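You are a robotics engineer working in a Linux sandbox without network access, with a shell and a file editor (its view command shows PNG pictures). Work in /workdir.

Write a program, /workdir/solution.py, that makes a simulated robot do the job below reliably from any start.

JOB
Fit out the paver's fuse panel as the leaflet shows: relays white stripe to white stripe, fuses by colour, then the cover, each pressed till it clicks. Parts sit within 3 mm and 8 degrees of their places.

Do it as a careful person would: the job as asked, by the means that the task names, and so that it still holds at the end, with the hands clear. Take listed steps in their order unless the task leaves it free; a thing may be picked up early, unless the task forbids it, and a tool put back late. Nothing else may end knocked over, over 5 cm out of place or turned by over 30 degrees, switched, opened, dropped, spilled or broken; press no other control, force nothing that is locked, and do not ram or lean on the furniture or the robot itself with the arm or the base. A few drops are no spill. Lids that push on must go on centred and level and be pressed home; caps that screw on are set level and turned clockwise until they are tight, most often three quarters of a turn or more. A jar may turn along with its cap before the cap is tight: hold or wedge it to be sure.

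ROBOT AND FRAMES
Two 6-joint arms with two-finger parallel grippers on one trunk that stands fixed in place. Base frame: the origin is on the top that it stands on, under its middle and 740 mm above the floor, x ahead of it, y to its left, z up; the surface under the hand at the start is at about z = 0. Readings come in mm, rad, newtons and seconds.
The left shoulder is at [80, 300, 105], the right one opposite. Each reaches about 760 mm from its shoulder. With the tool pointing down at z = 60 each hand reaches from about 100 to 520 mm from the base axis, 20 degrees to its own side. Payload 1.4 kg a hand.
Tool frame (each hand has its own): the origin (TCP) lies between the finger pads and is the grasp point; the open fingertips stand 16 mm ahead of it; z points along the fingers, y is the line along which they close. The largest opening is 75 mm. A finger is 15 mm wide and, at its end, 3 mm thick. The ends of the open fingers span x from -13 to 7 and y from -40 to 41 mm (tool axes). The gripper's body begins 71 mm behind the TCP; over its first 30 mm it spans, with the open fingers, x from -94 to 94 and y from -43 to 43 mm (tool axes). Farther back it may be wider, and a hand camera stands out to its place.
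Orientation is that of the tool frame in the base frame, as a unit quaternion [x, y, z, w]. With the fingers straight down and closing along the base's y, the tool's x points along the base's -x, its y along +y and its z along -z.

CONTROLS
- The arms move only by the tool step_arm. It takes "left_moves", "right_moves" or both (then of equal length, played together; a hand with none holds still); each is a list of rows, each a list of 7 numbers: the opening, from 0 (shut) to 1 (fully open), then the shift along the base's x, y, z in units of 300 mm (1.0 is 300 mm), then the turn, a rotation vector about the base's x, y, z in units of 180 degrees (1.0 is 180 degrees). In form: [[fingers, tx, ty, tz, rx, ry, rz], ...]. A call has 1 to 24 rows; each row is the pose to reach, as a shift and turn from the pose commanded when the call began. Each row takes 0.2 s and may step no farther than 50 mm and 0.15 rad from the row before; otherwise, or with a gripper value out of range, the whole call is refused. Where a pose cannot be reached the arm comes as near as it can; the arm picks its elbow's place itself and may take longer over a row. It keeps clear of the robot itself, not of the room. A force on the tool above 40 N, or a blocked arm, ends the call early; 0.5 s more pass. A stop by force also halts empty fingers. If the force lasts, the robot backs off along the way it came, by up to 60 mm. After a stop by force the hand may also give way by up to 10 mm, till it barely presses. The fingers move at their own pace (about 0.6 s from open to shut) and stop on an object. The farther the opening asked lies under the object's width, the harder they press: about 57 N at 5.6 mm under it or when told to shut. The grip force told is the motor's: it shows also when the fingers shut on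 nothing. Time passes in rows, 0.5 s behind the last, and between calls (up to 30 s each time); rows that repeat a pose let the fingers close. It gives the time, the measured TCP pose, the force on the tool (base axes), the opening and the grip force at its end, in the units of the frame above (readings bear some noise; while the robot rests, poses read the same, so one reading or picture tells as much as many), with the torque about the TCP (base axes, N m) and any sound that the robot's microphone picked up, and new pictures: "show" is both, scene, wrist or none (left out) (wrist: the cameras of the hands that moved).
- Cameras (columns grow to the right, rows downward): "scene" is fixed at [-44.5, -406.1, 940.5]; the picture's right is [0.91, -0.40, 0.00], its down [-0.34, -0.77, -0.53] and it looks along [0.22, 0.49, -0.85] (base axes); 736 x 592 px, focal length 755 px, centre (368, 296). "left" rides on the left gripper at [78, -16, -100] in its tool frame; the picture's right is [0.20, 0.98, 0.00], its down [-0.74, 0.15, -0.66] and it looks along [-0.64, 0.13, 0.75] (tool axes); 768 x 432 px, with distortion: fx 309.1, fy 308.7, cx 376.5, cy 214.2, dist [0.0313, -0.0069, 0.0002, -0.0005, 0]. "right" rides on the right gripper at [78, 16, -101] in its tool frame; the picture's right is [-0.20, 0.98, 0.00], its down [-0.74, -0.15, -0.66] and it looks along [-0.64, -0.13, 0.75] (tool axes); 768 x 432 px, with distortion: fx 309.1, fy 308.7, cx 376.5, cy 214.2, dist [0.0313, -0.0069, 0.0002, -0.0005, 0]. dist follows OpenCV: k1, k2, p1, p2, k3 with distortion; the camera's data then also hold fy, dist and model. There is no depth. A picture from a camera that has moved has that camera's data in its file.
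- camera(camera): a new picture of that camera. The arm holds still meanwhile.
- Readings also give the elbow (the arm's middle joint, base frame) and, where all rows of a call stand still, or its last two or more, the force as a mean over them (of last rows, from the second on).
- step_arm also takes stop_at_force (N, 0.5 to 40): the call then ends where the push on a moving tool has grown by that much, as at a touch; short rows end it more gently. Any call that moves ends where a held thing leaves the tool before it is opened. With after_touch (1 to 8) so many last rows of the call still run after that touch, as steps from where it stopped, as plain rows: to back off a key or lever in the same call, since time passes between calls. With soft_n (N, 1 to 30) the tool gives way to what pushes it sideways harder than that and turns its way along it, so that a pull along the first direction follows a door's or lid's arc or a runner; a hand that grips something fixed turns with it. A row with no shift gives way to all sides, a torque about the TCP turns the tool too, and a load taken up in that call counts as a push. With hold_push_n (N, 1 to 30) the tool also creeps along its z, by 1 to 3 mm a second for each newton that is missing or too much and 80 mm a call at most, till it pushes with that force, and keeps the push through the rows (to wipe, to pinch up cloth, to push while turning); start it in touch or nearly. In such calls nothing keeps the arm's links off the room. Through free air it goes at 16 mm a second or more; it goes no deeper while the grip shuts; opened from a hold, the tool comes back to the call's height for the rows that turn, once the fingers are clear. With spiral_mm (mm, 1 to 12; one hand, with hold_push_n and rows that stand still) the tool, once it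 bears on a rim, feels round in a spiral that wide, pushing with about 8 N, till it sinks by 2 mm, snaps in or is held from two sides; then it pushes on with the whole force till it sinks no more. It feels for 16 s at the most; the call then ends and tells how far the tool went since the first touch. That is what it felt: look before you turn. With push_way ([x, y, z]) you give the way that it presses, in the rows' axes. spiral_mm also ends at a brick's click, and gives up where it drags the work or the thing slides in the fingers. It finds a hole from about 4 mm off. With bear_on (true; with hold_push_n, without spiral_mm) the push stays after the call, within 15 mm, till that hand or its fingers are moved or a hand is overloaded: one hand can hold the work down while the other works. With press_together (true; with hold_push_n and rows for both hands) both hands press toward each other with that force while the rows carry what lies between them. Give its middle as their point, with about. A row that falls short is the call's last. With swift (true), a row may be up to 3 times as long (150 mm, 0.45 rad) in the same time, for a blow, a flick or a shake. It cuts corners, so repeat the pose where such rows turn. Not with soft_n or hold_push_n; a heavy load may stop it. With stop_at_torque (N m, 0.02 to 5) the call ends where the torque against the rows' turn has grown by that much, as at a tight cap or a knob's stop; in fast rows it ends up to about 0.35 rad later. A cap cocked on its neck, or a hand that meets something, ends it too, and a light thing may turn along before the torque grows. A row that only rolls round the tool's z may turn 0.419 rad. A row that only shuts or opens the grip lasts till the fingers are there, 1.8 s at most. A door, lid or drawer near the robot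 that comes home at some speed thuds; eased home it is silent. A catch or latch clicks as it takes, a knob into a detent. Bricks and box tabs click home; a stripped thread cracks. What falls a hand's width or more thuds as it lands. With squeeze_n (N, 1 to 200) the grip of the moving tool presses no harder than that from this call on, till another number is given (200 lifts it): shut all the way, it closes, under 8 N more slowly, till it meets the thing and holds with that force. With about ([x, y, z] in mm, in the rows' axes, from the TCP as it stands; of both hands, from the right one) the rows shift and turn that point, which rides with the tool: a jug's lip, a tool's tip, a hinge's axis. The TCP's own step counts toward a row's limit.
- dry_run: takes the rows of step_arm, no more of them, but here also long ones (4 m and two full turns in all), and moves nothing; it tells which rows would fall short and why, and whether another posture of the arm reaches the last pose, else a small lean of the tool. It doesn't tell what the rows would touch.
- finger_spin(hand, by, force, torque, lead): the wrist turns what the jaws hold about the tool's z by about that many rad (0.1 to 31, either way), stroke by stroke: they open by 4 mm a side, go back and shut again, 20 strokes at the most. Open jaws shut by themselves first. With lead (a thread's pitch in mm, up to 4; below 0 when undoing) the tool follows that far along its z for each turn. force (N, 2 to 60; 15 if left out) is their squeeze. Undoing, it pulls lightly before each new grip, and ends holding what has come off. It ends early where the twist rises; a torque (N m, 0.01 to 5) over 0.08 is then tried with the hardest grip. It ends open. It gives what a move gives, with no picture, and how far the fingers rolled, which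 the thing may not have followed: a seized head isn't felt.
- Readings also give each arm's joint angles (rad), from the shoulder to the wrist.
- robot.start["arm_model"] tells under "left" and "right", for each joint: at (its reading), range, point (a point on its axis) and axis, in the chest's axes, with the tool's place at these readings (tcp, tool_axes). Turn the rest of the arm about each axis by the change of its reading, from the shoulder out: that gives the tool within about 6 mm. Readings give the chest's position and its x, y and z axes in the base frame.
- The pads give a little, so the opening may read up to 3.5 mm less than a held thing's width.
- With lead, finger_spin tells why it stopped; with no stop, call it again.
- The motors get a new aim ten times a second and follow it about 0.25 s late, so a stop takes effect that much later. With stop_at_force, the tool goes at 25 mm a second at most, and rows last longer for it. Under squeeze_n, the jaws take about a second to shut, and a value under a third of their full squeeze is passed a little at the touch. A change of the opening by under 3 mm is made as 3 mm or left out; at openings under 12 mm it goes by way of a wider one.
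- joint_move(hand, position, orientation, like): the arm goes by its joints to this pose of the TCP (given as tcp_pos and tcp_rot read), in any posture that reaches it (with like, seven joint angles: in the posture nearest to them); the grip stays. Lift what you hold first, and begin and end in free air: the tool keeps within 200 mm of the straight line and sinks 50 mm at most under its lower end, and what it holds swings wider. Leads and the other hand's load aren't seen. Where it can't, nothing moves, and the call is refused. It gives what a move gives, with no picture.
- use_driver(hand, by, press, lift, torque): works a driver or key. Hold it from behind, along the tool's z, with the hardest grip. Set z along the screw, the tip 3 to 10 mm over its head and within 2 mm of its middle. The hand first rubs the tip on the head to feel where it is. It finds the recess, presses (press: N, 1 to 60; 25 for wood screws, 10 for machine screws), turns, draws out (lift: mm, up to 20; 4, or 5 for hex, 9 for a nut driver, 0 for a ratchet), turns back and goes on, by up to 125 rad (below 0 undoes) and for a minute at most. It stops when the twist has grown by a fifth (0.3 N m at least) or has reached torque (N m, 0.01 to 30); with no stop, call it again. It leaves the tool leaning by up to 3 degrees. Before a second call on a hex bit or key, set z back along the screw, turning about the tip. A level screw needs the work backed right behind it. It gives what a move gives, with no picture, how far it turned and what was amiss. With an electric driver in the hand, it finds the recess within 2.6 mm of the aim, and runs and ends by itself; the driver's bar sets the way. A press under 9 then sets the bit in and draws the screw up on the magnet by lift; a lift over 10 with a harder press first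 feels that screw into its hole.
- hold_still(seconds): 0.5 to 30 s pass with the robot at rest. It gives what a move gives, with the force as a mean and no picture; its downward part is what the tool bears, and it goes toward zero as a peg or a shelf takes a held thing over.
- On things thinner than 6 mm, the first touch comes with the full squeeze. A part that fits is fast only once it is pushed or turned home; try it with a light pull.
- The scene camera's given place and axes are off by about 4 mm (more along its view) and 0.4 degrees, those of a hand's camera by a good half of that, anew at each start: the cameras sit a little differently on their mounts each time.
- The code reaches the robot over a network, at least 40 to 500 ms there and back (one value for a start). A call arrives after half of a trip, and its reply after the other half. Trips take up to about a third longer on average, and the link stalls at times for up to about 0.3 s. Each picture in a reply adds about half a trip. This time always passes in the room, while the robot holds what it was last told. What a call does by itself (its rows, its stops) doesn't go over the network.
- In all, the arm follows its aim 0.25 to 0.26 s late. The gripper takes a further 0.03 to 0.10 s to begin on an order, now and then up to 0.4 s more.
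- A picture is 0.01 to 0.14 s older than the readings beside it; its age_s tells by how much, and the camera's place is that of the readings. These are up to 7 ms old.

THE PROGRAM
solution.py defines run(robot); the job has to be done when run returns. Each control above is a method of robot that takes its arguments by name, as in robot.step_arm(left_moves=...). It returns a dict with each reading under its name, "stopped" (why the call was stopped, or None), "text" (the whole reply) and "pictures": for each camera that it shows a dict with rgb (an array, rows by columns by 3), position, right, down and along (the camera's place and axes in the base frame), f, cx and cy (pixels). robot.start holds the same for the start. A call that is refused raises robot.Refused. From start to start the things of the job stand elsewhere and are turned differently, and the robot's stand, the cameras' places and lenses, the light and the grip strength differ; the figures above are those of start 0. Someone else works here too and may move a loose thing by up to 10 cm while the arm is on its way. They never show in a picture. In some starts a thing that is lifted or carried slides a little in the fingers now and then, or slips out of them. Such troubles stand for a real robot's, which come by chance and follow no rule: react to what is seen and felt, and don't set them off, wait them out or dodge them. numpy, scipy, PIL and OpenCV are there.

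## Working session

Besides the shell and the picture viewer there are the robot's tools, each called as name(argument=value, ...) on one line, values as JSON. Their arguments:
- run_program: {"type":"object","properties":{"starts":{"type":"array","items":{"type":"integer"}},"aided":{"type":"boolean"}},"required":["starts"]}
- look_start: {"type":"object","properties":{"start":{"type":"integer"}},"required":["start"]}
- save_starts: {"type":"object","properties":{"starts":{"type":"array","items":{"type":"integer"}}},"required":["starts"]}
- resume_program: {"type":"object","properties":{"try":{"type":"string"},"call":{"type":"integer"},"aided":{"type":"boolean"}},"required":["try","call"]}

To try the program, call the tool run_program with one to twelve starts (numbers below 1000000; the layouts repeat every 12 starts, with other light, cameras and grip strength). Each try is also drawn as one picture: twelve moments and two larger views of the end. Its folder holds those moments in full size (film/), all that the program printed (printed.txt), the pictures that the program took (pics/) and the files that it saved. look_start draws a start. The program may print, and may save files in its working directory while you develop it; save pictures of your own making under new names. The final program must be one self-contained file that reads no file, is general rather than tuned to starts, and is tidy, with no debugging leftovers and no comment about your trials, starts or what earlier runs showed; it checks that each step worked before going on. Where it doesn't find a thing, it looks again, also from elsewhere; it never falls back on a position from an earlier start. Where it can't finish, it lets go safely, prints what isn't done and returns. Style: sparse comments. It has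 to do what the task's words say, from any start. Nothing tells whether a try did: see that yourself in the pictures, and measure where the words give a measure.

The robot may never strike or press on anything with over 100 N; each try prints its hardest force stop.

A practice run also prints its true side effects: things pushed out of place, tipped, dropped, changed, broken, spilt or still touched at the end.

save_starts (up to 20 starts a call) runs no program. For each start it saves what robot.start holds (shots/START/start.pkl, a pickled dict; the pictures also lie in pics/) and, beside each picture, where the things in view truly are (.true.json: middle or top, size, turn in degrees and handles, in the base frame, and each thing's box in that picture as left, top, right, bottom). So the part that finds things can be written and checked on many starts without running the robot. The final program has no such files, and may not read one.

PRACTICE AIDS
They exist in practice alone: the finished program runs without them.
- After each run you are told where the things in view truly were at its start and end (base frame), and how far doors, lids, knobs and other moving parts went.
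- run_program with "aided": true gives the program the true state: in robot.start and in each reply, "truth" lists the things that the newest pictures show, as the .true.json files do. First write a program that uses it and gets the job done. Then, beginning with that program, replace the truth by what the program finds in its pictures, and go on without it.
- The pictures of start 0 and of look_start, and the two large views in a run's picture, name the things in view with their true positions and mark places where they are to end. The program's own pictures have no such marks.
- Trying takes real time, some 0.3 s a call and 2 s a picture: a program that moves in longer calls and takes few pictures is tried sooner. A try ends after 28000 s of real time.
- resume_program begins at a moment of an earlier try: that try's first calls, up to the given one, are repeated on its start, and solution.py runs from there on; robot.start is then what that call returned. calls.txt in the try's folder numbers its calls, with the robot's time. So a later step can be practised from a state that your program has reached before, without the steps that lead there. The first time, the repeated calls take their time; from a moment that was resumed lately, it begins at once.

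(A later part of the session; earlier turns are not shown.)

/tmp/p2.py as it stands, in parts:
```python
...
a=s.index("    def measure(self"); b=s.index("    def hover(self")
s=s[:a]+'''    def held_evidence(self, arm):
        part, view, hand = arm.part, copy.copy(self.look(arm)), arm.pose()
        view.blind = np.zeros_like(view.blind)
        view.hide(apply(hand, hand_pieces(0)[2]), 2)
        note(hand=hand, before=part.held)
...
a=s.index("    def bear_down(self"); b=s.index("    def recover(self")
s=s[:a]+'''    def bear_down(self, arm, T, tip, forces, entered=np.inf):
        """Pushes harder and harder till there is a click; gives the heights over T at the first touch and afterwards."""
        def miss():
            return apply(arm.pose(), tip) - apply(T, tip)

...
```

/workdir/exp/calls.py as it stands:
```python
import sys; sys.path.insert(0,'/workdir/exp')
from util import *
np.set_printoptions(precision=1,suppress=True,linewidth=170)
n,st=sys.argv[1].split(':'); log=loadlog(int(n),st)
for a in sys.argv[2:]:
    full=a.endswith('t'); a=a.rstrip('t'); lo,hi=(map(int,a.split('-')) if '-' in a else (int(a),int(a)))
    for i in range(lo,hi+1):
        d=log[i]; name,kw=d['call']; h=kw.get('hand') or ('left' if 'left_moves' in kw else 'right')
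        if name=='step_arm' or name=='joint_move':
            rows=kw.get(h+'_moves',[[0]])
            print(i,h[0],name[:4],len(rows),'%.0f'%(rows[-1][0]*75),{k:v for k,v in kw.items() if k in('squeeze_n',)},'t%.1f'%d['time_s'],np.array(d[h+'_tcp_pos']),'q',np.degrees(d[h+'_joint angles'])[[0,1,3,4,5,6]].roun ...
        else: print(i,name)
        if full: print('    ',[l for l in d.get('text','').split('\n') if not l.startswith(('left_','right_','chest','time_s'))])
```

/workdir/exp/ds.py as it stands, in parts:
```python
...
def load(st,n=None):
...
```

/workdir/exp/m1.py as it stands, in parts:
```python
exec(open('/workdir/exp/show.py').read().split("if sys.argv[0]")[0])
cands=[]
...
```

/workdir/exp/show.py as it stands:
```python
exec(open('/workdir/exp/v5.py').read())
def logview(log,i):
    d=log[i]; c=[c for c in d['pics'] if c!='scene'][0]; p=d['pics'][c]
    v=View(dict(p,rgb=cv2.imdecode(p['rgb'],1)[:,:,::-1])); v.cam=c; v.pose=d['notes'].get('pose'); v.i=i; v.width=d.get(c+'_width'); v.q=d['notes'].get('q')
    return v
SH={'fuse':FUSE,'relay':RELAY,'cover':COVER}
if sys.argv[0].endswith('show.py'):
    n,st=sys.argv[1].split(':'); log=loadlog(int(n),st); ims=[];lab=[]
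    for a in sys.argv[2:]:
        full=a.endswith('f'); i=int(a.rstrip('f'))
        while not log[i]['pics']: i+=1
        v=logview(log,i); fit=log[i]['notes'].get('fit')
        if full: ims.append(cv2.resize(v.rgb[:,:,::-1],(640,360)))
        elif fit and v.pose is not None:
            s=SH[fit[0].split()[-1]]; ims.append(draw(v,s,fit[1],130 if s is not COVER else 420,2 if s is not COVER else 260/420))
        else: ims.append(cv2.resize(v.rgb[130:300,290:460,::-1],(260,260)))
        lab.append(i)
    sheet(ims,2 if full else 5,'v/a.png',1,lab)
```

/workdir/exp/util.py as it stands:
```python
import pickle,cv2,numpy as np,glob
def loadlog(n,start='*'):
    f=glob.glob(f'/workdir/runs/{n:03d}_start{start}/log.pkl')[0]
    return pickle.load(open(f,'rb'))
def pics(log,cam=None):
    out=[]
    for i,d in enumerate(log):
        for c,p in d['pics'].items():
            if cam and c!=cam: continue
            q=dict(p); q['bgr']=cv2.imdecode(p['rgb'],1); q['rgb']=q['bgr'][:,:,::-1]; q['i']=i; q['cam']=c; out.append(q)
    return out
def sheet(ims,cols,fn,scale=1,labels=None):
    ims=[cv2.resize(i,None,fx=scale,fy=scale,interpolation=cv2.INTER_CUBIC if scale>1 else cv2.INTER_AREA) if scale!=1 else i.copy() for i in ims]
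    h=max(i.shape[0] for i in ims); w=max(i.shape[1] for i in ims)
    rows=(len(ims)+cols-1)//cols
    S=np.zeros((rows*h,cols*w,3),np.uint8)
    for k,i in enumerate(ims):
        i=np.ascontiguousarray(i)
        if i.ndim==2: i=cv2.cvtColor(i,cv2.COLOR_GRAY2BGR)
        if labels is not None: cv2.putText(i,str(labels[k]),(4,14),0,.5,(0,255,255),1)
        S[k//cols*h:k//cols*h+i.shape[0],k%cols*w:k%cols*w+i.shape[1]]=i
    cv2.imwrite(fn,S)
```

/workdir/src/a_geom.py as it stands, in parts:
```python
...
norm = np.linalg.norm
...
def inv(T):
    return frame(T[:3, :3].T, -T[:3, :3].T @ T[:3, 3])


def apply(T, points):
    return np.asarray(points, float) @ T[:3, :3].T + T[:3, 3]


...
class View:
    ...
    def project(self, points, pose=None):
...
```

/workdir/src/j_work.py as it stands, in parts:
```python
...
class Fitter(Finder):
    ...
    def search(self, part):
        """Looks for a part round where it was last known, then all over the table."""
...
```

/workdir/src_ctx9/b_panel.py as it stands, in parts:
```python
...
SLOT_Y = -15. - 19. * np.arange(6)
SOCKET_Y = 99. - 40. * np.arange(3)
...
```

run_program(starts=[96,97,98,99,100,102,104,105,106,107])

```text
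start 96: the program ran to its end; ended at 1432 s after 766 calls; force stops 0; side effects: none; picture: runs/024_start96/film.png
truly, at the start (base frame, mm): yellow fuse middle [88.0, 98.0, 4.0], turned 103.0 degrees; green fuse middle [171.0, 84.0, 4.0], turned 107.0 degrees; blue fuse middle [198.0, -138.0, 22.0], turned 61.0 degrees; green fuse middle [81.0, 10.0, 4.0], turned -13.0 degrees; red fuse middle [124.0, -186.0, 4.0], turned 117.0 degrees; grey relay middle [232.0, 326.0, 14.0], turned -12.0 degrees; brown relay middle [219.0, 159.0, 14.0], turned 79.0 degrees; grey relay middle [135.0, 174.0, 14.0], turned 84.0 degrees; fuse panel cover middle [240.0, 436.0, 18.0], turned 8.0 degrees; terminals box middle [665.0, -330.0, 30.0], turned -95.0 degrees; fuse panel leaflet middle [535.0, -21.0, 133.0], turned -96.0 degrees; contact cleaner can middle [665.0, 650.0, 99.0], turned -70.0 degrees
truly, at the end (base frame, mm): fuse panel cover middle [330.0, 150.0, 46.0], turned -90.0 degrees
The panel is fitted out.

calls 767 pics 110 cpu 76

start 97: the program ran to its end; ended at 1231 s after 778 calls; force stops 1, the hardest at 40 N; side effects: none; picture: runs/024_start97/film.png
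truly, at the start (base frame, mm): orange fuse middle [383.0, -180.0, 4.0], turned -166.0 degrees; yellow fuse middle [142.0, -49.0, 4.0], turned -50.0 degrees; green fuse middle [256.0, -83.0, 4.0], turned -177.0 degrees; blue fuse middle [314.0, -337.0, 4.0], turned -130.0 degrees; green fuse middle [147.0, -157.0, 4.0], turned 161.0 degrees; red fuse middle [176.0, -267.0, 4.0], turned 89.0 degrees; grey relay middle [183.0, 190.0, 14.0], turned -57.0 degrees; brown relay middle [77.0, 54.0, 14.0], turned 61.0 degrees; grey relay middle [187.0, 57.0, 14.0], turned -147.0 degrees; fuse panel cover middle [387.0, 391.0, 18.0], turned 58.0 degrees; terminals box middle [665.0, -430.0, 30.0], turned -95.0 degrees; fuse panel leaflet middle [578.0, 20.0, 133.0], turned -84.0 degrees; contact cleaner can middle [665.0, 550.0, 99.0], turned -70.0 degrees
truly, at the end (base frame, mm): fuse panel cover middle [330.0, 50.0, 46.0], turned -90.0 degrees
The panel is fitted out.

calls 779 pics 108 cpu 59

start 98: the program ran to its end; ended at 2497 s after 1221 calls; force stops 0; side effects: none; picture: runs/024_start98/film.png
truly, at the start (base frame, mm): orange fuse middle [215.0, -106.0, 22.0], turned -90.0 degrees; yellow fuse middle [255.0, -65.0, 4.0], turned -101.0 degrees; green fuse middle [103.0, -62.0, 4.0], turned 96.0 degrees; blue fuse middle [27.0, -175.0, 4.0], turned 49.0 degrees; green fuse middle [303.0, -222.0, 4.0], turned 35.0 degrees; red fuse middle [143.0, -172.0, 4.0], turned -84.0 degrees; grey relay middle [176.0, 208.0, 14.0], turned -14.0 degrees; brown relay middle [141.0, -8.0, 14.0], turned -2.0 degrees; grey relay middle [237.0, 142.0, 14.0], turned -165.0 degrees; fuse panel cover middle [393.0, 310.0, 18.0], turned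 -28.0 degrees; fuse panel leaflet middle [535.0, -32.0, 133.0], turned -110.0 degrees; contact cleaner can middle [665.0, 550.0, 99.0], turned -70.0 degrees; terminals box middle [665.0, -430.0, 30.0], turned -95.0 degrees
truly, at the end (base frame, mm): fuse panel cover middle [330.0, 50.0, 46.0], turned -90.0 degrees
The panel is fitted out.

calls 1222 pics 191 cpu 296

start 99: the program ran to its end; ended at 1197 s after 750 calls; force stops 1, the hardest at 40 N; side effects: none; picture: runs/024_start99/film.png
truly, at the start (base frame, mm): orange fuse middle [134.0, 233.0, 4.0], turned 19.0 degrees; yellow fuse middle [211.0, 270.0, 4.0], turned -102.0 degrees; green fuse middle [272.0, 122.0, 4.0], turned 47.0 degrees; blue fuse middle [87.0, 165.0, 4.0], turned -175.0 degrees; green fuse middle [216.0, 25.0, 4.0], turned -143.0 degrees; red fuse middle [296.0, -35.0, 4.0], turned -105.0 degrees; grey relay middle [346.0, 442.0, 14.0], turned 118.0 degrees; brown relay middle [294.0, 322.0, 14.0], turned 5.0 degrees; grey relay middle [416.0, 317.0, 14.0], turned 38.0 degrees; fuse panel cover middle [631.0, 313.0, 18.0], turned -46.0 degrees; terminals box middle [308.0, -421.0, 30.0], turned -140.0 degrees; fuse panel leaflet middle [571.0, -21.0, 133.0], turned -134.0 degrees
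truly, at the end (base frame, mm): fuse panel cover middle [410.0, 156.0, 46.0], turned -135.0 degrees; terminals box middle [308.0, -421.0, 30.0], turned -140.0 degrees
The panel is fitted out.

calls 751 pics 110 cpu 67

start 100: the program ran to its end; ended at 1569 s after 990 calls; force stops 1, the hardest at 40 N; side effects: none; picture: runs/024_start100/film.png
truly, at the start (base frame, mm): orange fuse middle [170.0, -19.0, 4.0], turned -77.0 degrees; yellow fuse middle [61.0, 83.0, 4.0], turned -84.0 degrees; green fuse middle [215.0, 32.0, 22.0], turned -90.0 degrees; blue fuse middle [159.0, -196.0, 4.0], turned 32.0 degrees; green fuse middle [83.0, -48.0, 4.0], turned -91.0 degrees; grey relay middle [214.0, 290.0, 14.0], turned -161.0 degrees; brown relay middle [114.0, 197.0, 14.0], turned -143.0 degrees; grey relay middle [159.0, 115.0, 14.0], turned 58.0 degrees; fuse panel cover middle [287.0, 442.0, 18.0], turned -155.0 degrees; fuse panel leaflet middle [548.0, 59.0, 133.0], turned -77.0 degrees; terminals box middle [665.0, -330.0, 30.0], turned -95.0 degrees; contact cleaner can middle [665.0, 650.0, 99.0], turned -70.0 degrees
truly, at the end (base frame, mm): fuse panel cover middle [330.0, 150.0, 46.0], turned 90.0 degrees
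The panel is fitted out.

calls 991 pics 130 cpu 110

start 102: the program ran to its end; ended at 1407 s after 925 calls; force stops 0; side effects: none; picture: runs/024_start102/film.png
truly, at the start (base frame, mm): orange fuse middle [73.0, 59.0, 4.0], turned -47.0 degrees; yellow fuse middle [256.0, 62.0, 4.0], turned -106.0 degrees; green fuse middle [148.0, 70.0, 4.0], turned -165.0 degrees; blue fuse middle [202.0, -172.0, 5.0], turned -102.0 degrees; green fuse middle [66.0, -49.0, 4.0], turned 80.0 degrees; red fuse middle [120.0, -40.0, 4.0], turned 110.0 degrees; grey relay middle [218.0, 220.0, 14.0], turned 169.0 degrees; brown relay middle [170.0, 149.0, 14.0], turned -24.0 degrees; grey relay middle [150.0, 223.0, 14.0], turned 61.0 degrees; fuse panel cover middle [393.0, 443.0, 18.0], turned 14.0 degrees; fuse panel leaflet middle [524.0, 55.0, 133.0], turned -94.0 degrees; terminals box middle [665.0, -330.0, 30.0], turned -95.0 degrees; contact cleaner can middle [665.0, 650.0, 99.0], turned -70.0 degrees
truly, at the end (base frame, mm): fuse panel cover middle [330.0, 150.0, 46.0], turned -90.0 degrees
The panel is fitted out.

calls 926 pics 122 cpu 86

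start 104: the program ran to its end; ended at 1323 s after 821 calls; force stops 0; side effects: none; picture: runs/024_start104/film.png
truly, at the start (base frame, mm): orange fuse middle [145.0, -91.0, 4.0], turned 70.0 degrees; yellow fuse middle [149.0, 60.0, 4.0], turned -170.0 degrees; green fuse middle [261.0, -51.0, 9.0], turned 136.0 degrees; blue fuse middle [317.0, -184.0, 4.0], turned -155.0 degrees; green fuse middle [258.0, -115.0, 4.0], turned -172.0 degrees; red fuse middle [133.0, -171.0, 4.0], turned 46.0 degrees; grey relay middle [232.0, 192.0, 14.0], turned -99.0 degrees; brown relay middle [215.0, 104.0, 14.0], turned -92.0 degrees; grey relay middle [150.0, 207.0, 14.0], turned 37.0 degrees; fuse panel cover middle [241.0, 354.0, 18.0], turned 143.0 degrees; fuse panel leaflet middle [541.0, 17.0, 133.0], turned -93.0 degrees; terminals box middle [665.0, -430.0, 30.0], turned -95.0 degrees; contact cleaner can middle [665.0, 550.0, 99.0], turned -70.0 degrees
truly, at the end (base frame, mm): fuse panel cover middle [330.0, 50.0, 46.0], turned 90.0 degrees
The panel is fitted out.

calls 822 pics 121 cpu 64

start 105: the program ran to its end; ended at 1429 s after 852 calls; force stops 0; side effects: none; picture: runs/024_start105/film.png
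truly, at the start (base frame, mm): orange fuse middle [258.0, -118.0, 10.0], turned 94.0 degrees; yellow fuse middle [130.0, -11.0, 4.0], turned -96.0 degrees; blue fuse middle [244.0, -361.0, 4.0], turned -54.0 degrees; green fuse middle [83.0, -107.0, 4.0], turned 48.0 degrees; red fuse middle [325.0, -270.0, 4.0], turned 43.0 degrees; grey relay middle [267.0, 222.0, 14.0], turned -76.0 degrees; brown relay middle [223.0, 53.0, 14.0], turned 148.0 degrees; grey relay middle [222.0, 156.0, 14.0], turned 133.0 degrees; fuse panel cover middle [455.0, 311.0, 18.0], turned 87.0 degrees; fuse panel leaflet middle [526.0, -85.0, 133.0], turned -87.0 degrees; terminals box middle [665.0, -480.0, 30.0], turned -95.0 degrees; contact cleaner can middle [665.0, 500.0, 99.0], turned -70.0 degrees
truly, at the end (base frame, mm): fuse panel cover middle [330.0, 0.0, 46.0], turned -90.0 degrees
The panel is fitted out.

calls 853 pics 117 cpu 78

start 106: the program ran to its end; ended at 1075 s after 697 calls; force stops 0; side effects: none; picture: runs/024_start106/film.png
truly, at the start (base frame, mm): orange fuse middle [114.0, -182.0, 4.0], turned 173.0 degrees; yellow fuse middle [254.0, -164.0, 4.0], turned -180.0 degrees; green fuse middle [158.0, -60.0, 4.0], turned -25.0 degrees; blue fuse middle [223.0, -404.0, 4.0], turned -156.0 degrees; green fuse middle [24.0, -154.0, 4.0], turned -149.0 degrees; red fuse middle [302.0, -275.0, 4.0], turned -166.0 degrees; grey relay middle [81.0, -45.0, 14.0], turned 126.0 degrees; brown relay middle [220.0, -38.0, 14.0], turned -125.0 degrees; grey relay middle [229.0, 28.0, 14.0], turned -33.0 degrees; fuse panel cover middle [399.0, 270.0, 18.0], turned 176.0 degrees; fuse panel leaflet middle [562.0, -131.0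, 133.0], turned -96.0 degrees; contact cleaner can middle [665.0, 450.0, 99.0], turned -70.0 degrees; terminals box middle [665.0, -530.0, 30.0], turned -95.0 degrees
truly, at the end (base frame, mm): orange fuse middle [329.0, -65.0, 41.0], turned -90.0 degrees; yellow fuse middle [329.0, -84.0, 41.0], turned -90.0 degrees; green fuse middle [329.0, -141.0, 40.0], turned -90.0 degrees; blue fuse middle [329.0, -122.0, 40.0], turned -90.0 degrees; green fuse middle [329.0, -103.0, 41.0], turned -90.0 degrees; red fuse middle [329.0, -160.0, 41.0], turned -90.0 degrees; grey relay middle [330.0, -31.0, 35.0], turned -90.0 degrees; brown relay middle [330.0, 9.0, 35.0], turned -90.0 degrees; grey relay middle [330.0, 49.0, 36.0], turned -90.0 degrees; fuse panel cover middle [330.0, -50.0, 46.0], turned 90.0 degrees
The panel is fitted out.

calls 698 pics 111 cpu 52

start 107: the program ran to its end; ended at 1345 s after 828 calls; force stops 0; side effects: none; picture: runs/024_start107/film.png
truly, at the start (base frame, mm): orange fuse middle [291.0, -277.0, 4.0], turned 110.0 degrees; yellow fuse middle [102.0, -147.0, 4.0], turned 165.0 degrees; green fuse middle [215.0, -168.0, 22.0], turned -90.0 degrees; blue fuse middle [325.0, -387.0, 4.0], turned -156.0 degrees; green fuse middle [143.0, -248.0, 4.0], turned 26.0 degrees; red fuse middle [130.0, -372.0, 4.0], turned -137.0 degrees; grey relay middle [106.0, 80.0, 14.0], turned -121.0 degrees; brown relay middle [219.0, -22.0, 14.0], turned 114.0 degrees; grey relay middle [114.0, -55.0, 14.0], turned -52.0 degrees; fuse panel cover middle [259.0, 236.0, 18.0], turned 177.0 degrees; fuse panel leaflet middle [525.0, -165.0, 133.0], turned -100.0 degrees; contact cleaner can middle [665.0, 450.0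, 99.0], turned -70.0 degrees; terminals box middle [665.0, -530.0, 30.0], turned -95.0 degrees
truly, at the end (base frame, mm): orange fuse middle [329.0, -65.0, 41.0], turned -90.0 degrees; yellow fuse middle [330.0, -84.0, 41.0], turned -90.0 degrees; green fuse middle [329.0, -141.0, 41.0], turned -90.0 degrees; blue fuse middle [329.0, -122.0, 40.0], turned -90.0 degrees; green fuse middle [330.0, -103.0, 41.0], turned -90.0 degrees; red fuse middle [329.0, -160.0, 41.0], turned -90.0 degrees; grey relay middle [330.0, -31.0, 35.0], turned -90.0 degrees; brown relay middle [330.0, 9.0, 35.0], turned -90.0 degrees; grey relay middle [330.0, 49.0, 35.0], turned -90.0 degrees; fuse panel cover middle [330.0, -50.0, 46.0], turned 90.0 degrees
The panel is fitted out.

calls 829 pics 114 cpu 70
```

```bash
cd /workdir; for s in 96 97 98 99 100 102 104 105 106 107; do echo "--- $s: fails $(grep -c 'inserted False' runs/024_start$s/say.txt) drags $(grep -c dragged runs/024_start$s/say.txt)"; grep -E "pressed|STOPPED|REFUSED|^[a-zA-Z]" runs/024_start$s/say.txt | cut -c1-120; done
```

```text
--- 96: fails 2 drags 2
The panel is fitted out.
--- 97: fails 0 drags 0
  [729] STOPPED stopped in row 3 (right hand): the force on the tool passed its limit at 40 N (the readings are from aft
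The panel is fitted out.
--- 98: fails 2 drags 3
blue fuse: there is no clear way
blue fuse: there is no clear way
blue fuse: there is no clear way
blue fuse: there is no clear way
blue fuse: there is no clear way
The panel is fitted out.
--- 99: fails 0 drags 1
  [662] STOPPED stopped in row 4 (left hand): the force on the tool passed its limit at 40 N (the readings are from afte
The panel is fitted out.
--- 100: fails 2 drags 2
brown relay: the left arm would come too near the robot
brown relay: there is no clear way
grey relay: something is in the way
  [770] STOPPED stopped in row 4 (left hand): the force on the tool passed its limit at 40 N (the readings are from afte
The panel is fitted out.
--- 102: fails 0 drags 1
grey relay: something is in the way
The panel is fitted out.
--- 104: fails 0 drags 0
The panel is fitted out.
--- 105: fails 1 drags 1
The panel is fitted out.
--- 106: fails 0 drags 0
The panel is fitted out.
--- 107: fails 3 drags 2
[301] pressed True [-0.87  2.36 -0.83  0.01  0.    0.  ]
The panel is fitted out.
```

```bash
cd /workdir; cat > exp/last.py <<'EOF'
exec(open('/workdir/exp/show.py').read().split("if sys.argv[0]")[0])
import re
n=int(sys.argv[1]); ims=[];lab=[]
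for f in sorted(glob.glob(f'/workdir/runs/{n:03d}_start*/log.pkl'),key=lambda f:int(re.search(r'start(\d+)',f).group(1))):
    log=pickle.load(open(f,'rb')); txt=open(f.replace('log.pkl','say.txt')).read()
    i0=int(re.search(r'\[(\d+)\] == cover take',txt).group(1))
    best=(-1,None)
    for i in range(i0,len(log)):
        if not log[i]['pics'] or log[i]['notes'].get('pose') is None: continue
        v=logview(log,i); P=np.array([(0,y,56.) for y in np.r_[SLOT_Y,SOCKET_Y]]); u=v.project(P)
        X=apply(inv(v.pose),P); ok=((u>0)&(u<v.size)).all(1)&(X[:,2]>30)
        held='hand' in log[i]['notes'] and norm(log[i]['notes']['hand'][:2,3])<60
        sc=ok.sum()*(0.1 if held else 1)/max(X[:,2].mean(),100)
        if sc>best[0]: best=(sc,v)
    v=best[1]; ims.append(cv2.resize(v.rgb[:,:,::-1],(512,288))); lab.append('%s %d'%(f[14:26],v.i))
sheet(ims,3,'v/a.png',1,lab)
EOF
python exp/last.py 24
```

```text
(no output)
```

View /workdir/v/a.png

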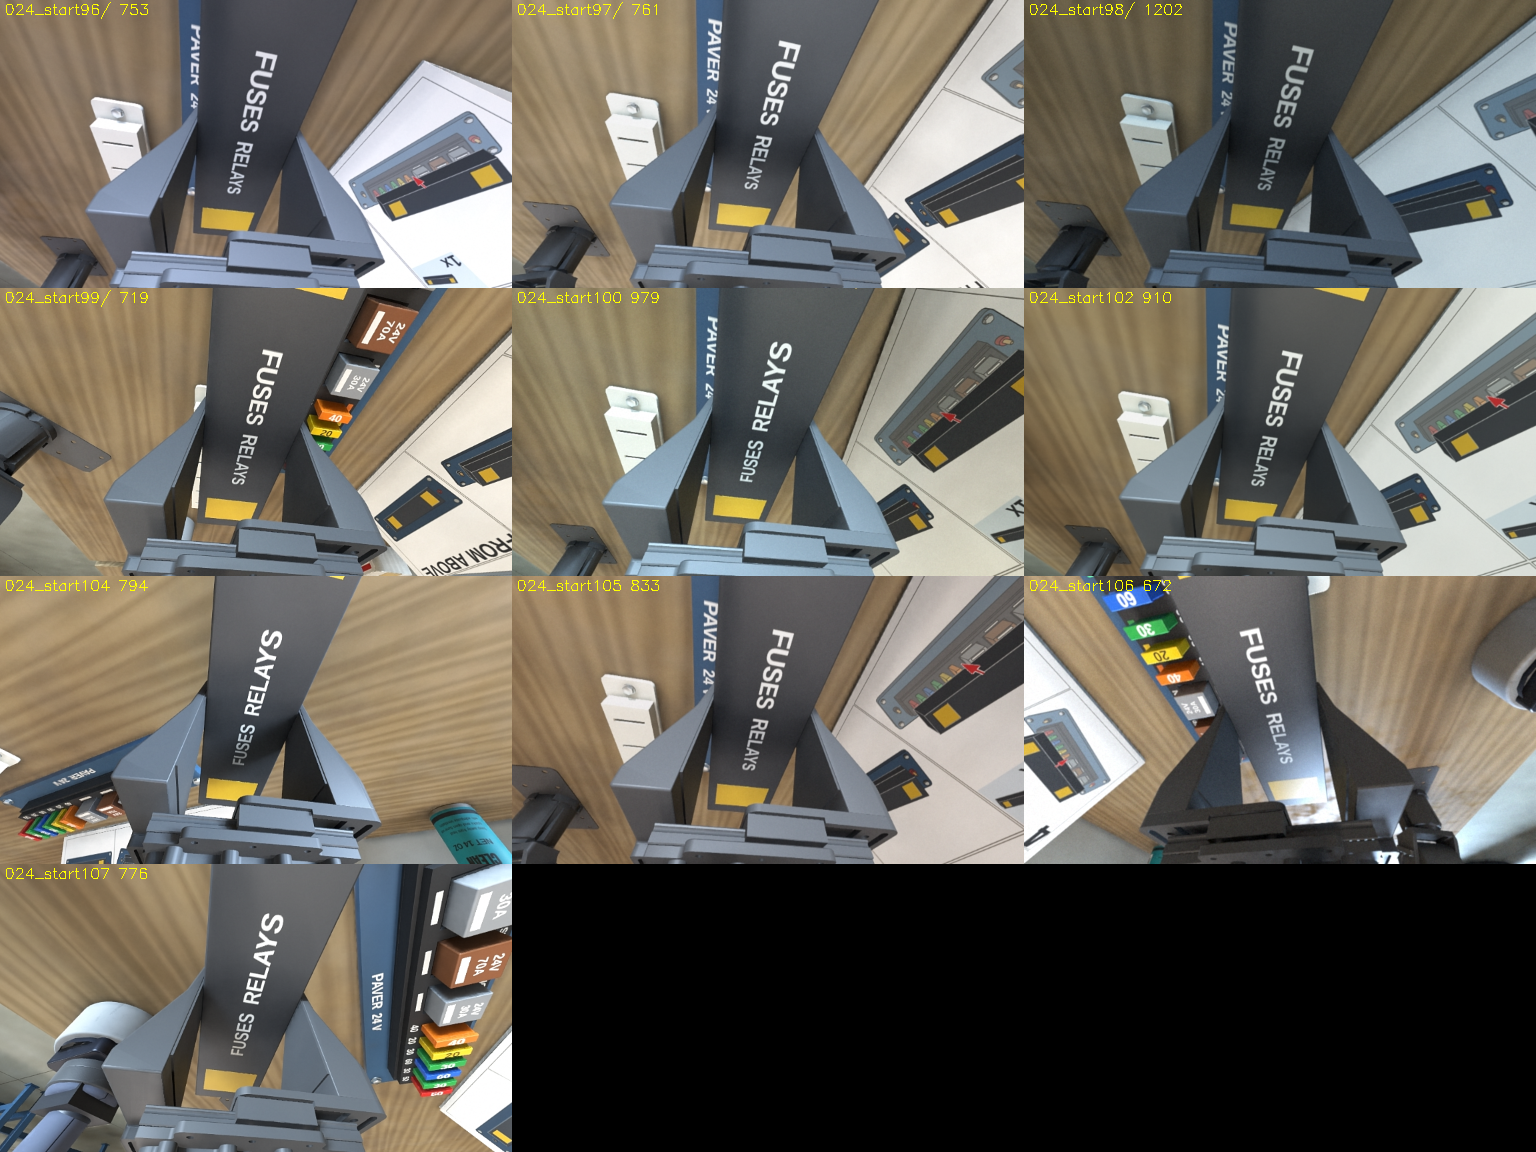

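```bash
cd /workdir; grep -E "==|dragged|^[a-zA-Z]|recheck blue|fit blue|inserted" runs/024_start98/say.txt | cut -c1-150 | sed -n 20,90p
```

```text
[422] == grey relay take left 4.86 [-86.  94.  24.] tilt 15 t=874
[437] == grey relay set_down left 4.56 [-111.   12.   25.] tilt 14 t=895
[446] == grey relay take left 2.80 [-116.   19.   20.] tilt 45 t=912
[452] == grey relay take left 2.90 [-112.   16.   20.] tilt 45 t=922
[473] == grey relay set_down left 2.50 [-112.  155.   34.] tilt 46 t=943
[485] == grey relay take left 0.55 [-110.  162.   39.] tilt 0 t=964
[501] == grey relay insert left 0.87 [-0. 20. 54.] tilt 2 t=984
[523] inserted False 8.39 [-0.62 -1.83  8.78 -0.2  -0.36 -0.19]
[538] inserted False 8.46 [ 0.06 -0.7   9.08 -0.28 -0.4  -0.02]
[553] inserted True 7.69 [-1.25 -0.77  0.1  -0.05  0.01 -0.61]
[555] == orange fuse take left 0.31 [-114. -156.   46.] tilt 0 t=1068
[567] == orange fuse insert left 0.39 [ -1. -16.  67.] tilt 2 t=1087
[587] inserted True 8.50 [ 0.52 -0.15 -1.34  0.01 -0.16  0.4 ]
[589] == yellow fuse take right 5.36 [ -79. -115.   17.] tilt 1 t=766
[607] == yellow fuse set_down right 2.28 [-135.   16.   20.] tilt 0 t=1164
[618] == yellow fuse take left 0.61 [-140.    4.   17.] tilt 0 t=1140
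[634] == yellow fuse pivot left 0.69 [ 45. -25.  56.] tilt 48 t=1221
[646] == yellow fuse insert left 0.33 [ -1. -25.  69.] tilt 16 t=1246
[665] inserted True 8.74 [-0.58  0.14 -0.86  0.26  0.18 -0.05]
[667] == green fuse take left 1.04 [-226. -125.   17.] tilt 0 t=1279
[687] == green fuse pivot left 0.60 [47. 25. 52.] tilt 44 t=1303
[699] == green fuse insert left 0.53 [ -1. -44.  64.] tilt 21 t=1328
[716] inserted True 9.92 [-0.59  0.43  0.25  0.08  0.27 -0.05]
[718] == blue fuse drag left 1.64 [-308. -221.   22.] tilt 46 t=1359
[722] recheck blue fuse 2.89 [0.7  0.17 1.  ] 
[728]   fit blue fuse [-306.72 -228.77    4.1 ] [-0.65 -0.76  0.  ] 2 0.88 0.97
[728] == blue fuse drag left 2.24 [-303. -217.   23.] tilt 45 t=1393
[732] recheck blue fuse 0.93 [0.64 0.12 1.  ] 
[736]   fit blue fuse [-307.4  -229.52    2.16] [-0.66 -0.75  0.03] 2 0.88 0.95
[736]   fit blue fuse [-306.01 -210.1    30.75] [-0.65 -0.73 -0.22] 2 0.37 0.49
[736]   fit blue fuse [-277.32 -224.68   23.44] [-0.61 -0.78 -0.11] 2 0.28 0.40
[736]   fit blue fuse [-267.4  -221.3    31.68] [-0.63 -0.78 -0.04] 2 0.24 0.43
[736]   fit blue fuse [-307.41 -229.53    2.13] [-0.66 -0.75  0.03] 2 0.87 0.95
[746]   fit blue fuse [-306.7  -228.94    3.08] [-0.66 -0.75  0.03] 3 0.83 0.96
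[746] == blue fuse drag left 2.15 [-303. -217.   22.] tilt 41 t=1438
[758] recheck blue fuse 1.03 [0.67 0.08 1.  ] 
[770]   fit blue fuse [-308.   -228.06    4.1 ] [-0.66 -0.75  0.  ] 2 0.67 0.95
[770] == blue fuse drag left 2.80 [-311. -218.   24.] tilt 44 t=1513
[784] recheck blue fuse 4.32 [1.29 1.   0.01] 
[796]   dragged [11.35 43.72  4.9  -0.07  0.01 -0.02] [14.24 53.13  0.  ] [0.6, -9.2, -0.8]
[804]   fit blue fuse [-306.37 -229.37    4.1 ] [-0.66 -0.75  0.  ] 2 0.78 0.94
[804] == blue fuse drag left 2.13 [-302. -217.   23.] tilt 44 t=1605
[808] recheck blue fuse 1.29 [0.65 0.11 1.  ] 
[812]   fit blue fuse [-307.04 -229.72    2.39] [-0.66 -0.75  0.01] 2 0.87 0.93
[812] == blue fuse drag left 2.17 [-303. -218.   21.] tilt 43 t=1637
[816] recheck blue fuse 1.74 [0.67 0.07 1.  ] 
[822]   fit blue fuse [-307.26 -230.16    2.76] [-0.66 -0.75  0.03] 2 0.84 0.65
[822] == blue fuse drag left 1.51 [-304. -217.   22.] tilt 46 t=1669
[826] recheck blue fuse 0.88 [0.7  0.11 1.  ] 
[830]   fit blue fuse [-306.82 -230.48    0.64] [-0.66 -0.75  0.03] 2 0.96 1.00
[830]   fit blue fuse [-298.35 -200.13   37.15] [ 0.79 -0.61  0.08] 2 0.27 0.34
[830]   fit blue fuse [-306.53 -230.65    1.19] [-0.63 -0.44  0.63] 2 0.64 0.99
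[830]   fit blue fuse [ 21.03 -72.09  40.06] [ 0.71 -0.65 -0.27] 1 0.48 0.07
[834]   fit blue fuse [-306.87 -229.96    2.04] [-0.66 -0.75  0.03] 3 0.83 0.96
[834]   fit blue fuse [-298.64 -199.93   37.29] [-0.81  0.55 -0.19] 3 0.24 0.24
[834]   fit blue fuse [-281.45 -222.45   23.63] [ 0.67 -0.74 -0.07] 3 0.17 0.35
[834]   fit blue fuse [-256.47 -215.41   38.63] [-0.61 -0.79 -0.06] 3 0.15 0.24
[834]   fit blue fuse [ 21.03 -72.09  40.06] [ 0.71 -0.65 -0.27] 1 0.48 0.07
[898]   fit blue fuse [-306.22 -228.58    4.1 ] [-0.65 -0.76  0.  ] 4 0.69 0.95
[898] == blue fuse drag left 3.50 [-304. -219.   25.] tilt 40 t=1865
blue fuse: there is no clear way
[898] == blue fuse drag left 3.82 [-302. -222.   23.] tilt 42 t=1865
blue fuse: there is no clear way
[898] == blue fuse drag left 4.16 [-307. -225.   23.] tilt 43 t=1865
blue fuse: there is no clear way
[898] == blue fuse drag left 3.61 [-310. -222.   25.] tilt 16 t=1865
blue fuse: there is no clear way
[898] == blue fuse drag left 4.36 [-301. -221.   23.] tilt 43 t=1865
blue fuse: there is no clear way
[898] == blue fuse drag right 3.24 [-305. -219.   25.] tilt 43 t=1814
[910] recheck blue fuse 0.96 [1.15 1.   0.42] 
```

```bash
cd /workdir; for s in 96 99 100 102 105 107; do echo "--- $s"; grep -E -A12 "== .* drag " runs/024_start$s/say.txt | grep -E "==|dragged|fit |^[a-z]" | cut -c1-150; done; for s in 100 102; do grep -B5 -A2 -E "^[a-z]" runs/024_start$s/say.txt | cut -c1-150; done
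```

```text
--- 96
[470] == green fuse drag left 0.01 [-161.  -64.   24.] tilt 0 t=884
[479]   dragged [-52.02  -1.69  -1.11  -0.01  -0.01  -0.01] [-55.   0.   0.] [3.6, -4.6, 5.6]
[484]   fit green fuse [-206.26  -73.83    4.1 ] [ 0.28 -0.96  0.  ] 2 0.84 1.00
[484] == green fuse take left 0.58 [-204.  -80.   17.] tilt 0 t=922
[635] == red fuse drag right 0.01 [-196. -336.   24.] tilt 0 t=485
[653]   dragged [42.2  -1.12 -1.54  0.01  0.06 -0.  ] [55.  0.  0.] [-7.5, -1.5, 2.1]
[658]   fit red fuse [-166.1  -341.74    4.1 ] [ 0.5  -0.87  0.  ] 2 0.73 0.98
[658] == red fuse take left 1.93 [-164. -345.   18.] tilt 15 t=1199
--- 99
[462] == blue fuse drag left 0.02 [-221. -217.   24.] tilt 1 t=750
[474]   dragged [26.58 41.89 -6.22 -0.03  0.01 -0.  ] [27.5  47.63  0.  ] [-5.5, 4.0, -0.8]
[480]   fit blue fuse [-224.5  -208.17    4.1 ] [0.65 0.76 0.  ] 2 0.95 0.78
[480] == blue fuse take left 0.99 [-220. -203.   17.] tilt 0 t=788
--- 100
[225] == brown relay drag left 0.01 [-200.   48.   44.] tilt 1 t=398
[237]   dragged [42.31  0.95 -0.95  0.    0.06  0.01] [55.  0.  0.] [-6.9, 0.7, 3.3]
[242]   fit brown relay [-169.29   49.1    13.9 ] [0.77 0.63 0.  ] 2 0.62 0.96
[242] == brown relay take left 4.96 [-166.   52.   24.] tilt 0 t=436
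[579] == yellow fuse drag right 0.03 [-266.  -62.   24.] tilt 0 t=886
[596]   dragged [55.04  0.24 -2.65  0.    0.    0.  ] [55.  0.  0.] [-3.1, -8.0, -1.2]
[601]   fit yellow fuse [-244.64  -60.57    4.1 ] [-0.11  0.99  0.  ] 2 0.95 1.00
[601] == yellow fuse take right 2.88 [-244.  -69.   17.] tilt 0 t=1009
--- 102
[450] == orange fuse drag right 0.01 [-254.  -83.   24.] tilt 0 t=645
[468]   dragged [38.98 40.18 -2.33  0.01 -0.   -0.  ] [38.89 38.89  0.  ] [-3.3, -10.1, -0.6]
[473]   fit orange fuse [-238.51  -58.26    4.1 ] [-0.69  0.73  0.  ] 2 0.77 0.84
[473] == orange fuse take left 2.34 [-245.  -52.   17.] tilt 0 t=721
--- 105
[621] == green fuse drag left 0.02 [-259.  -64.   24.] tilt 0 t=908
[641]   dragged [46.97  8.99 -0.71 -0.02  0.02 -0.  ] [53.13 14.24  0.  ] [-3.0, -4.0, 8.4]
[652]   fit green fuse [-216.96  -56.38    4.1 ] [-0.21  0.98  0.  ] 2 0.86 1.00
[652] == green fuse take left 2.30 [-219.  -48.   17.] tilt 0 t=1085
--- 107
[526] == green fuse drag right 0.76 [-193. -195.   25.] tilt 18 t=869
[538]   dragged [-3.83 49.83 -1.24 -0.02  0.02  0.01] [ 0. 55.  0.] [-2.6, -5.4, 2.2]
[543]   fit green fuse [-197.53 -151.99    4.1 ] [-0.9  -0.44  0.  ] 2 0.84 1.00
[543] == green fuse take right 3.27 [-196. -151.   19.] tilt 15 t=904
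[692] == red fuse drag right 0.14 [-191. -313.   25.] tilt 12 t=1126
[706]   dragged [ 40.76 -20.58  -0.42   0.04   0.03   0.01] [ 47.63 -27.5    0.  ] [-6.1, 3.3, 2.0]
[711]   fit red fuse [-154.73 -338.12    4.1 ] [0.73 0.68 0.  ] 2 0.88 1.00
[711] == red fuse take right 0.53 [-150. -333.   17.] tilt 0 t=1163
[213] inserted True 6.35 [-0.    0.84  0.05  0.11  0.42 -0.02]
[215] == brown relay take left 4.35 [-200.   59.   21.] tilt 36 t=385
[218]   reset [-0.28 -0.8   0.7  -1.32 -0.97  1.03]
[219]   way round 410.17 [410. 388. 377.]
[219] recheck brown relay 1.01 [0.75 1.   1.  ] 
brown relay: the left arm would come too near the robot
[222] == brown relay take left 5.42 [-202.   58.   26.] tilt 35 t=398
brown relay: there is no clear way
[225] == brown relay drag left 0.01 [-200.   48.   44.] tilt 1 t=398
[228]   reset [ 0.62 -0.91 -0.83 -1.22  0.95 -0.89]
--
[428]   reset [ 0.12  1.32  0.64 -1.04  1.12 -1.08]
[429]   way round 381.73 [382. 374. 367.]
[429] recheck grey relay 3.15 [0.67 1.   1.  ] 
[431]   down 26 [-0.78 -0.15 -1.04 -0.13  0.03 -0.03]
[432]   down 13 [-0.21 -0.09  1.41 -0.08 -0.14  0.04]
grey relay: something is in the way
[434] == grey relay take left 3.05 [  10. -394.   20.] tilt 45 t=705
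[443]   reset [ 0.35  1.47 -1.14 -1.36 -0.9  -0.98]
[357] measure grey relay 2.86 lean -129 [18.4 -0.6 24.6] 0.81 
[357] == grey relay set_down left 4.92 [-131.   83.   23.] tilt 39 t=562
[360]   reset [-0.52  0.69 -0.84  1.3  -1.31  0.99]
[361] track grey relay 0.17 lean -129 [18.4 -0.7 24.7] 0.77 
[362]   down 16 [-0.96  0.08 -0.41  0.12  0.12  0.05]
grey relay: something is in the way
[366] == grey relay set_down left 4.70 [-135.   85.   23.] tilt 39 t=574
[369]   reset [-0.73 -1.09  0.61 -0.62 -1.22  0.74]
```

```bash
cd /workdir; python exp/calls.py 24:98 783-798 | grep -v dry_run; grep -E "^\[(78[4-9]|79[0-6])\]" runs/024_start98/say.txt; echo; python exp/calls.py 24:98 895-899; python exp/calls.py 24:100 429-434;  python exp/calls.py 24:102 361-366; grep -E "==|recheck|inserted" runs/024_start100/say.txt | sed -n 18,32p | cut -c1-140; grep -E "^\[9[0-9][0-9]\].*(==|dragged|fit b)" runs/024_start98/say.txt | cut -c1-140; python exp/show.py 24:98 722f 758f 784f 910f
```

```text
783 l join 1 0 {} t1572.5 [   7.8 -172.2   92.4] q [ 79.  24. 105.  21.  51. 106.] F [0.5 2.1 3.3] w 0.0 42.5  
784 l step 1 0 {} t1573.6 [   7.7 -172.2   92.3] q [ 79.  24. 105.  21.  51. 106.] F [0.2 1.3 3.5] w 0.0 42.0  
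786 l step 4 0 {} t1575.7 [   7.2 -174.1   70.2] q [ 80.  27. 107.  16.  51. 106.] F [ 0.1 -0.1  4.3] w 0.0 42.1  
788 l step 2 0 {} t1577.2 [   8.8 -175.4   68.4] q [ 80.  27. 107.  15.  51. 106.] F [-0.1  2.7  3.2] w 0.0 42.5  
790 l step 3 0 {} t1579.0 [  12.3 -175.5   55. ] q [ 79.  28. 108.  13.  51. 106.] F [-0.2 -1.3  3.2] w 0.0 42.3  
792 l step 2 0 {} t1580.5 [  11.4 -175.1   55.1] q [ 79.  28. 109.  11.  50. 106.] F [ 0.8 -1.4  2.4] w 0.0 42.0  
794 l step 5 0 {} t1582.7 [   8.4 -174.9   49.3] q [ 79.  29. 109.  11.  51. 106.] F [3.2 1.6 9.2] w 0.0 42.2  
796 l step 13 0 {} t1586.4 [  23.1 -131.2   51.9] q [ 76.  22. 121.   5.  48. 102.] F [ 0.6 -9.2 -0.8] w 0.0 42.2  
798 l step 6 0 {} t1588.7 [  25.2 -129.8   95.2] q [ 75.  16. 118.  15.  47. 101.] F [-0.6 -0.1 -6.3] w 0.0 42.5  
[784]   way round 34.96 [35. 35. 26.]
[784] recheck blue fuse 4.32 [1.29 1.   0.01] 
[788]   down 20 [-0.24 -0.47  0.46 -0.1  -0.34  0.04]
[792]   down 6 [ 0.61 -0.05  0.75 -0.49  0.52  0.04]
[796]   dragged [11.35 43.72  4.9  -0.07  0.01 -0.02] [14.24 53.13  0.  ] [0.6, -9.2, -0.8]

895 dry_run
896 l step 24 0 {} t1861.3 [-37.9 200.5 187.8] q [118. -29. 112.  85.  78.   7.] F [1.4 0.6 2.7] w 0.0 42.6  
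897 dry_run
898 l step 16 0 {} t1865.8 [-125.9  275.   153. ] q [146. -12. 114.  81.  69.  35.] F [ 1.8 -0.5  1.9] w 0.0 42.7  
899 dry_run
429 r step 1 45 {} t715.6 [ 334.1 -253.    64.1] q [ 33.  27. 102.  77. 120. -49.] F [-0.4 -0.7  4. ] w 42.9 0.1  
430 r step 4 45 {} t717.3 [ 333.9 -258.7   45.5] q [ 33.  27. 106.  71. 121. -51.] F [-0.4  0.   3.6] w 42.9 0.0  
431 r step 2 45 {} t718.3 [ 334.4 -258.6   43. ] q [ 33.  28. 106.  71. 121. -51.] F [-2.2 -1.7  2.7] w 42.9 0.1  
432 r step 3 45 {} t719.5 [ 334.7 -258.6   32.4] q [ 33.  29. 107.  69. 121. -51.] F [-1.3  1.3  3.4] w 42.9 0.2  
433 r step 3 45 {} t721.3 [ 334.5 -258.6   23.7] q [ 33.  30. 108.  67. 121. -52.] F [0.1 1.  7.5] w 45.9 0.0  
434 r step 6 45 {} t723.1 [ 335.3 -257.9   67.4] q [ 33.  25. 103.  76. 120. -52.] F [ 0.6  1.  -4.2] w 45.9 0.0  
361 l step 1 0 {} t567.8 [196.8 233.9  65.9] q [-12.   7. 130.  75.  65.  36.] F [-5.2 -1.5 -1.2] w 27.7 51.9  
362 l step 5 0 {} t569.6 [194.1 233.3  37.3] q [-12.  10. 134.  67.  65.  36.] F [-0.3 -0.1  3.1] w 27.4 51.9  
363 dry_run
364 l step 3 0 {} t571.0 [193.3 232.6  34.1] q [-12.  11. 134.  67.  65.  36.] F [-1.2  0.3 12.7] w 27.4 52.2  
365 l step 4 0 {'squeeze_n': 200} t572.4 [193.3 232.4  34.1] q [-12.  11. 134.  67.  65.  36.] F [ 0.1  1.2 12.2] w 27.4 51.8  
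366 l step 6 0 {} t574.2 [195.  232.6  77.5] q [-12.   5. 129.  77.  65.  36.] F [-0.1  0.3 -4.9] w 27.4 51.9  
[225] == brown relay drag left 0.01 [-200.   48.   44.] tilt 1 t=398
[229] recheck brown relay 1.24 [0.57 0.99 1.  ] 
[242] == brown relay take left 4.96 [-166.   52.   24.] tilt 0 t=436
[246] recheck brown relay 0.26 [0.64 0.95 1.  ] 
[255] == brown relay set_down left 4.85 [-173.  372.   26.] tilt 2 t=453
[267] == brown relay take left 3.04 [-180.  375.   22.] tilt 40 t=473
[271] recheck brown relay 1.37 [0.65 1.   1.  ] 
[277] == brown relay set_down left 2.49 [-198. -103.   38.] tilt 49 t=487
[298] == brown relay take left 0.54 [-199. -110.   39.] tilt 0 t=513
[302] recheck brown relay 1.15 [1.03 0.85 1.  ] 
[311] == brown relay insert left 0.50 [ 0. 57. 55.] tilt 1 t=530
[329] inserted True 6.12 [ 0.36 -0.47 -0.64 -0.    0.17 -0.02]
[331] == grey relay take right 4.80 [-178.  -46.   23.] tilt 15 t=295
[341] recheck grey relay 0.66 [0.87 1.   1.  ] 
[355] == grey relay set_down right 4.67 [  35. -404.   25.] tilt 14 t=592
[924]   dragged [-27.17  42.27   1.99  -0.05  -0.    -0.01] [-27.5   47.63   0.  ] [0.6, -8.0, 6.9]
[936]   fit blue fuse [-306.8  -229.43    4.1 ] [-0.65 -0.76  0.  ] 2 0.92 1.00
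[936] == blue fuse drag left 2.80 [-302. -219.   23.] tilt 41 t=1913
[952]   fit blue fuse [-306.68 -228.8     4.1 ] [-0.66 -0.75  0.  ] 2 0.74 0.58
[952] == blue fuse drag left 2.85 [-312. -221.   25.] tilt 30 t=2018
[964]   dragged [12.11 47.16 -1.42 -0.02  0.02 -0.01] [14.24 53.13  0.  ] [1.6, -9.4, 0.8]
[972]   fit blue fuse [-293.69 -184.3     4.1 ] [-0.65 -0.76  0.  ] 2 0.77 0.90
[972] == blue fuse take right 3.09 [-290. -180.   17.] tilt 0 t=1989
```

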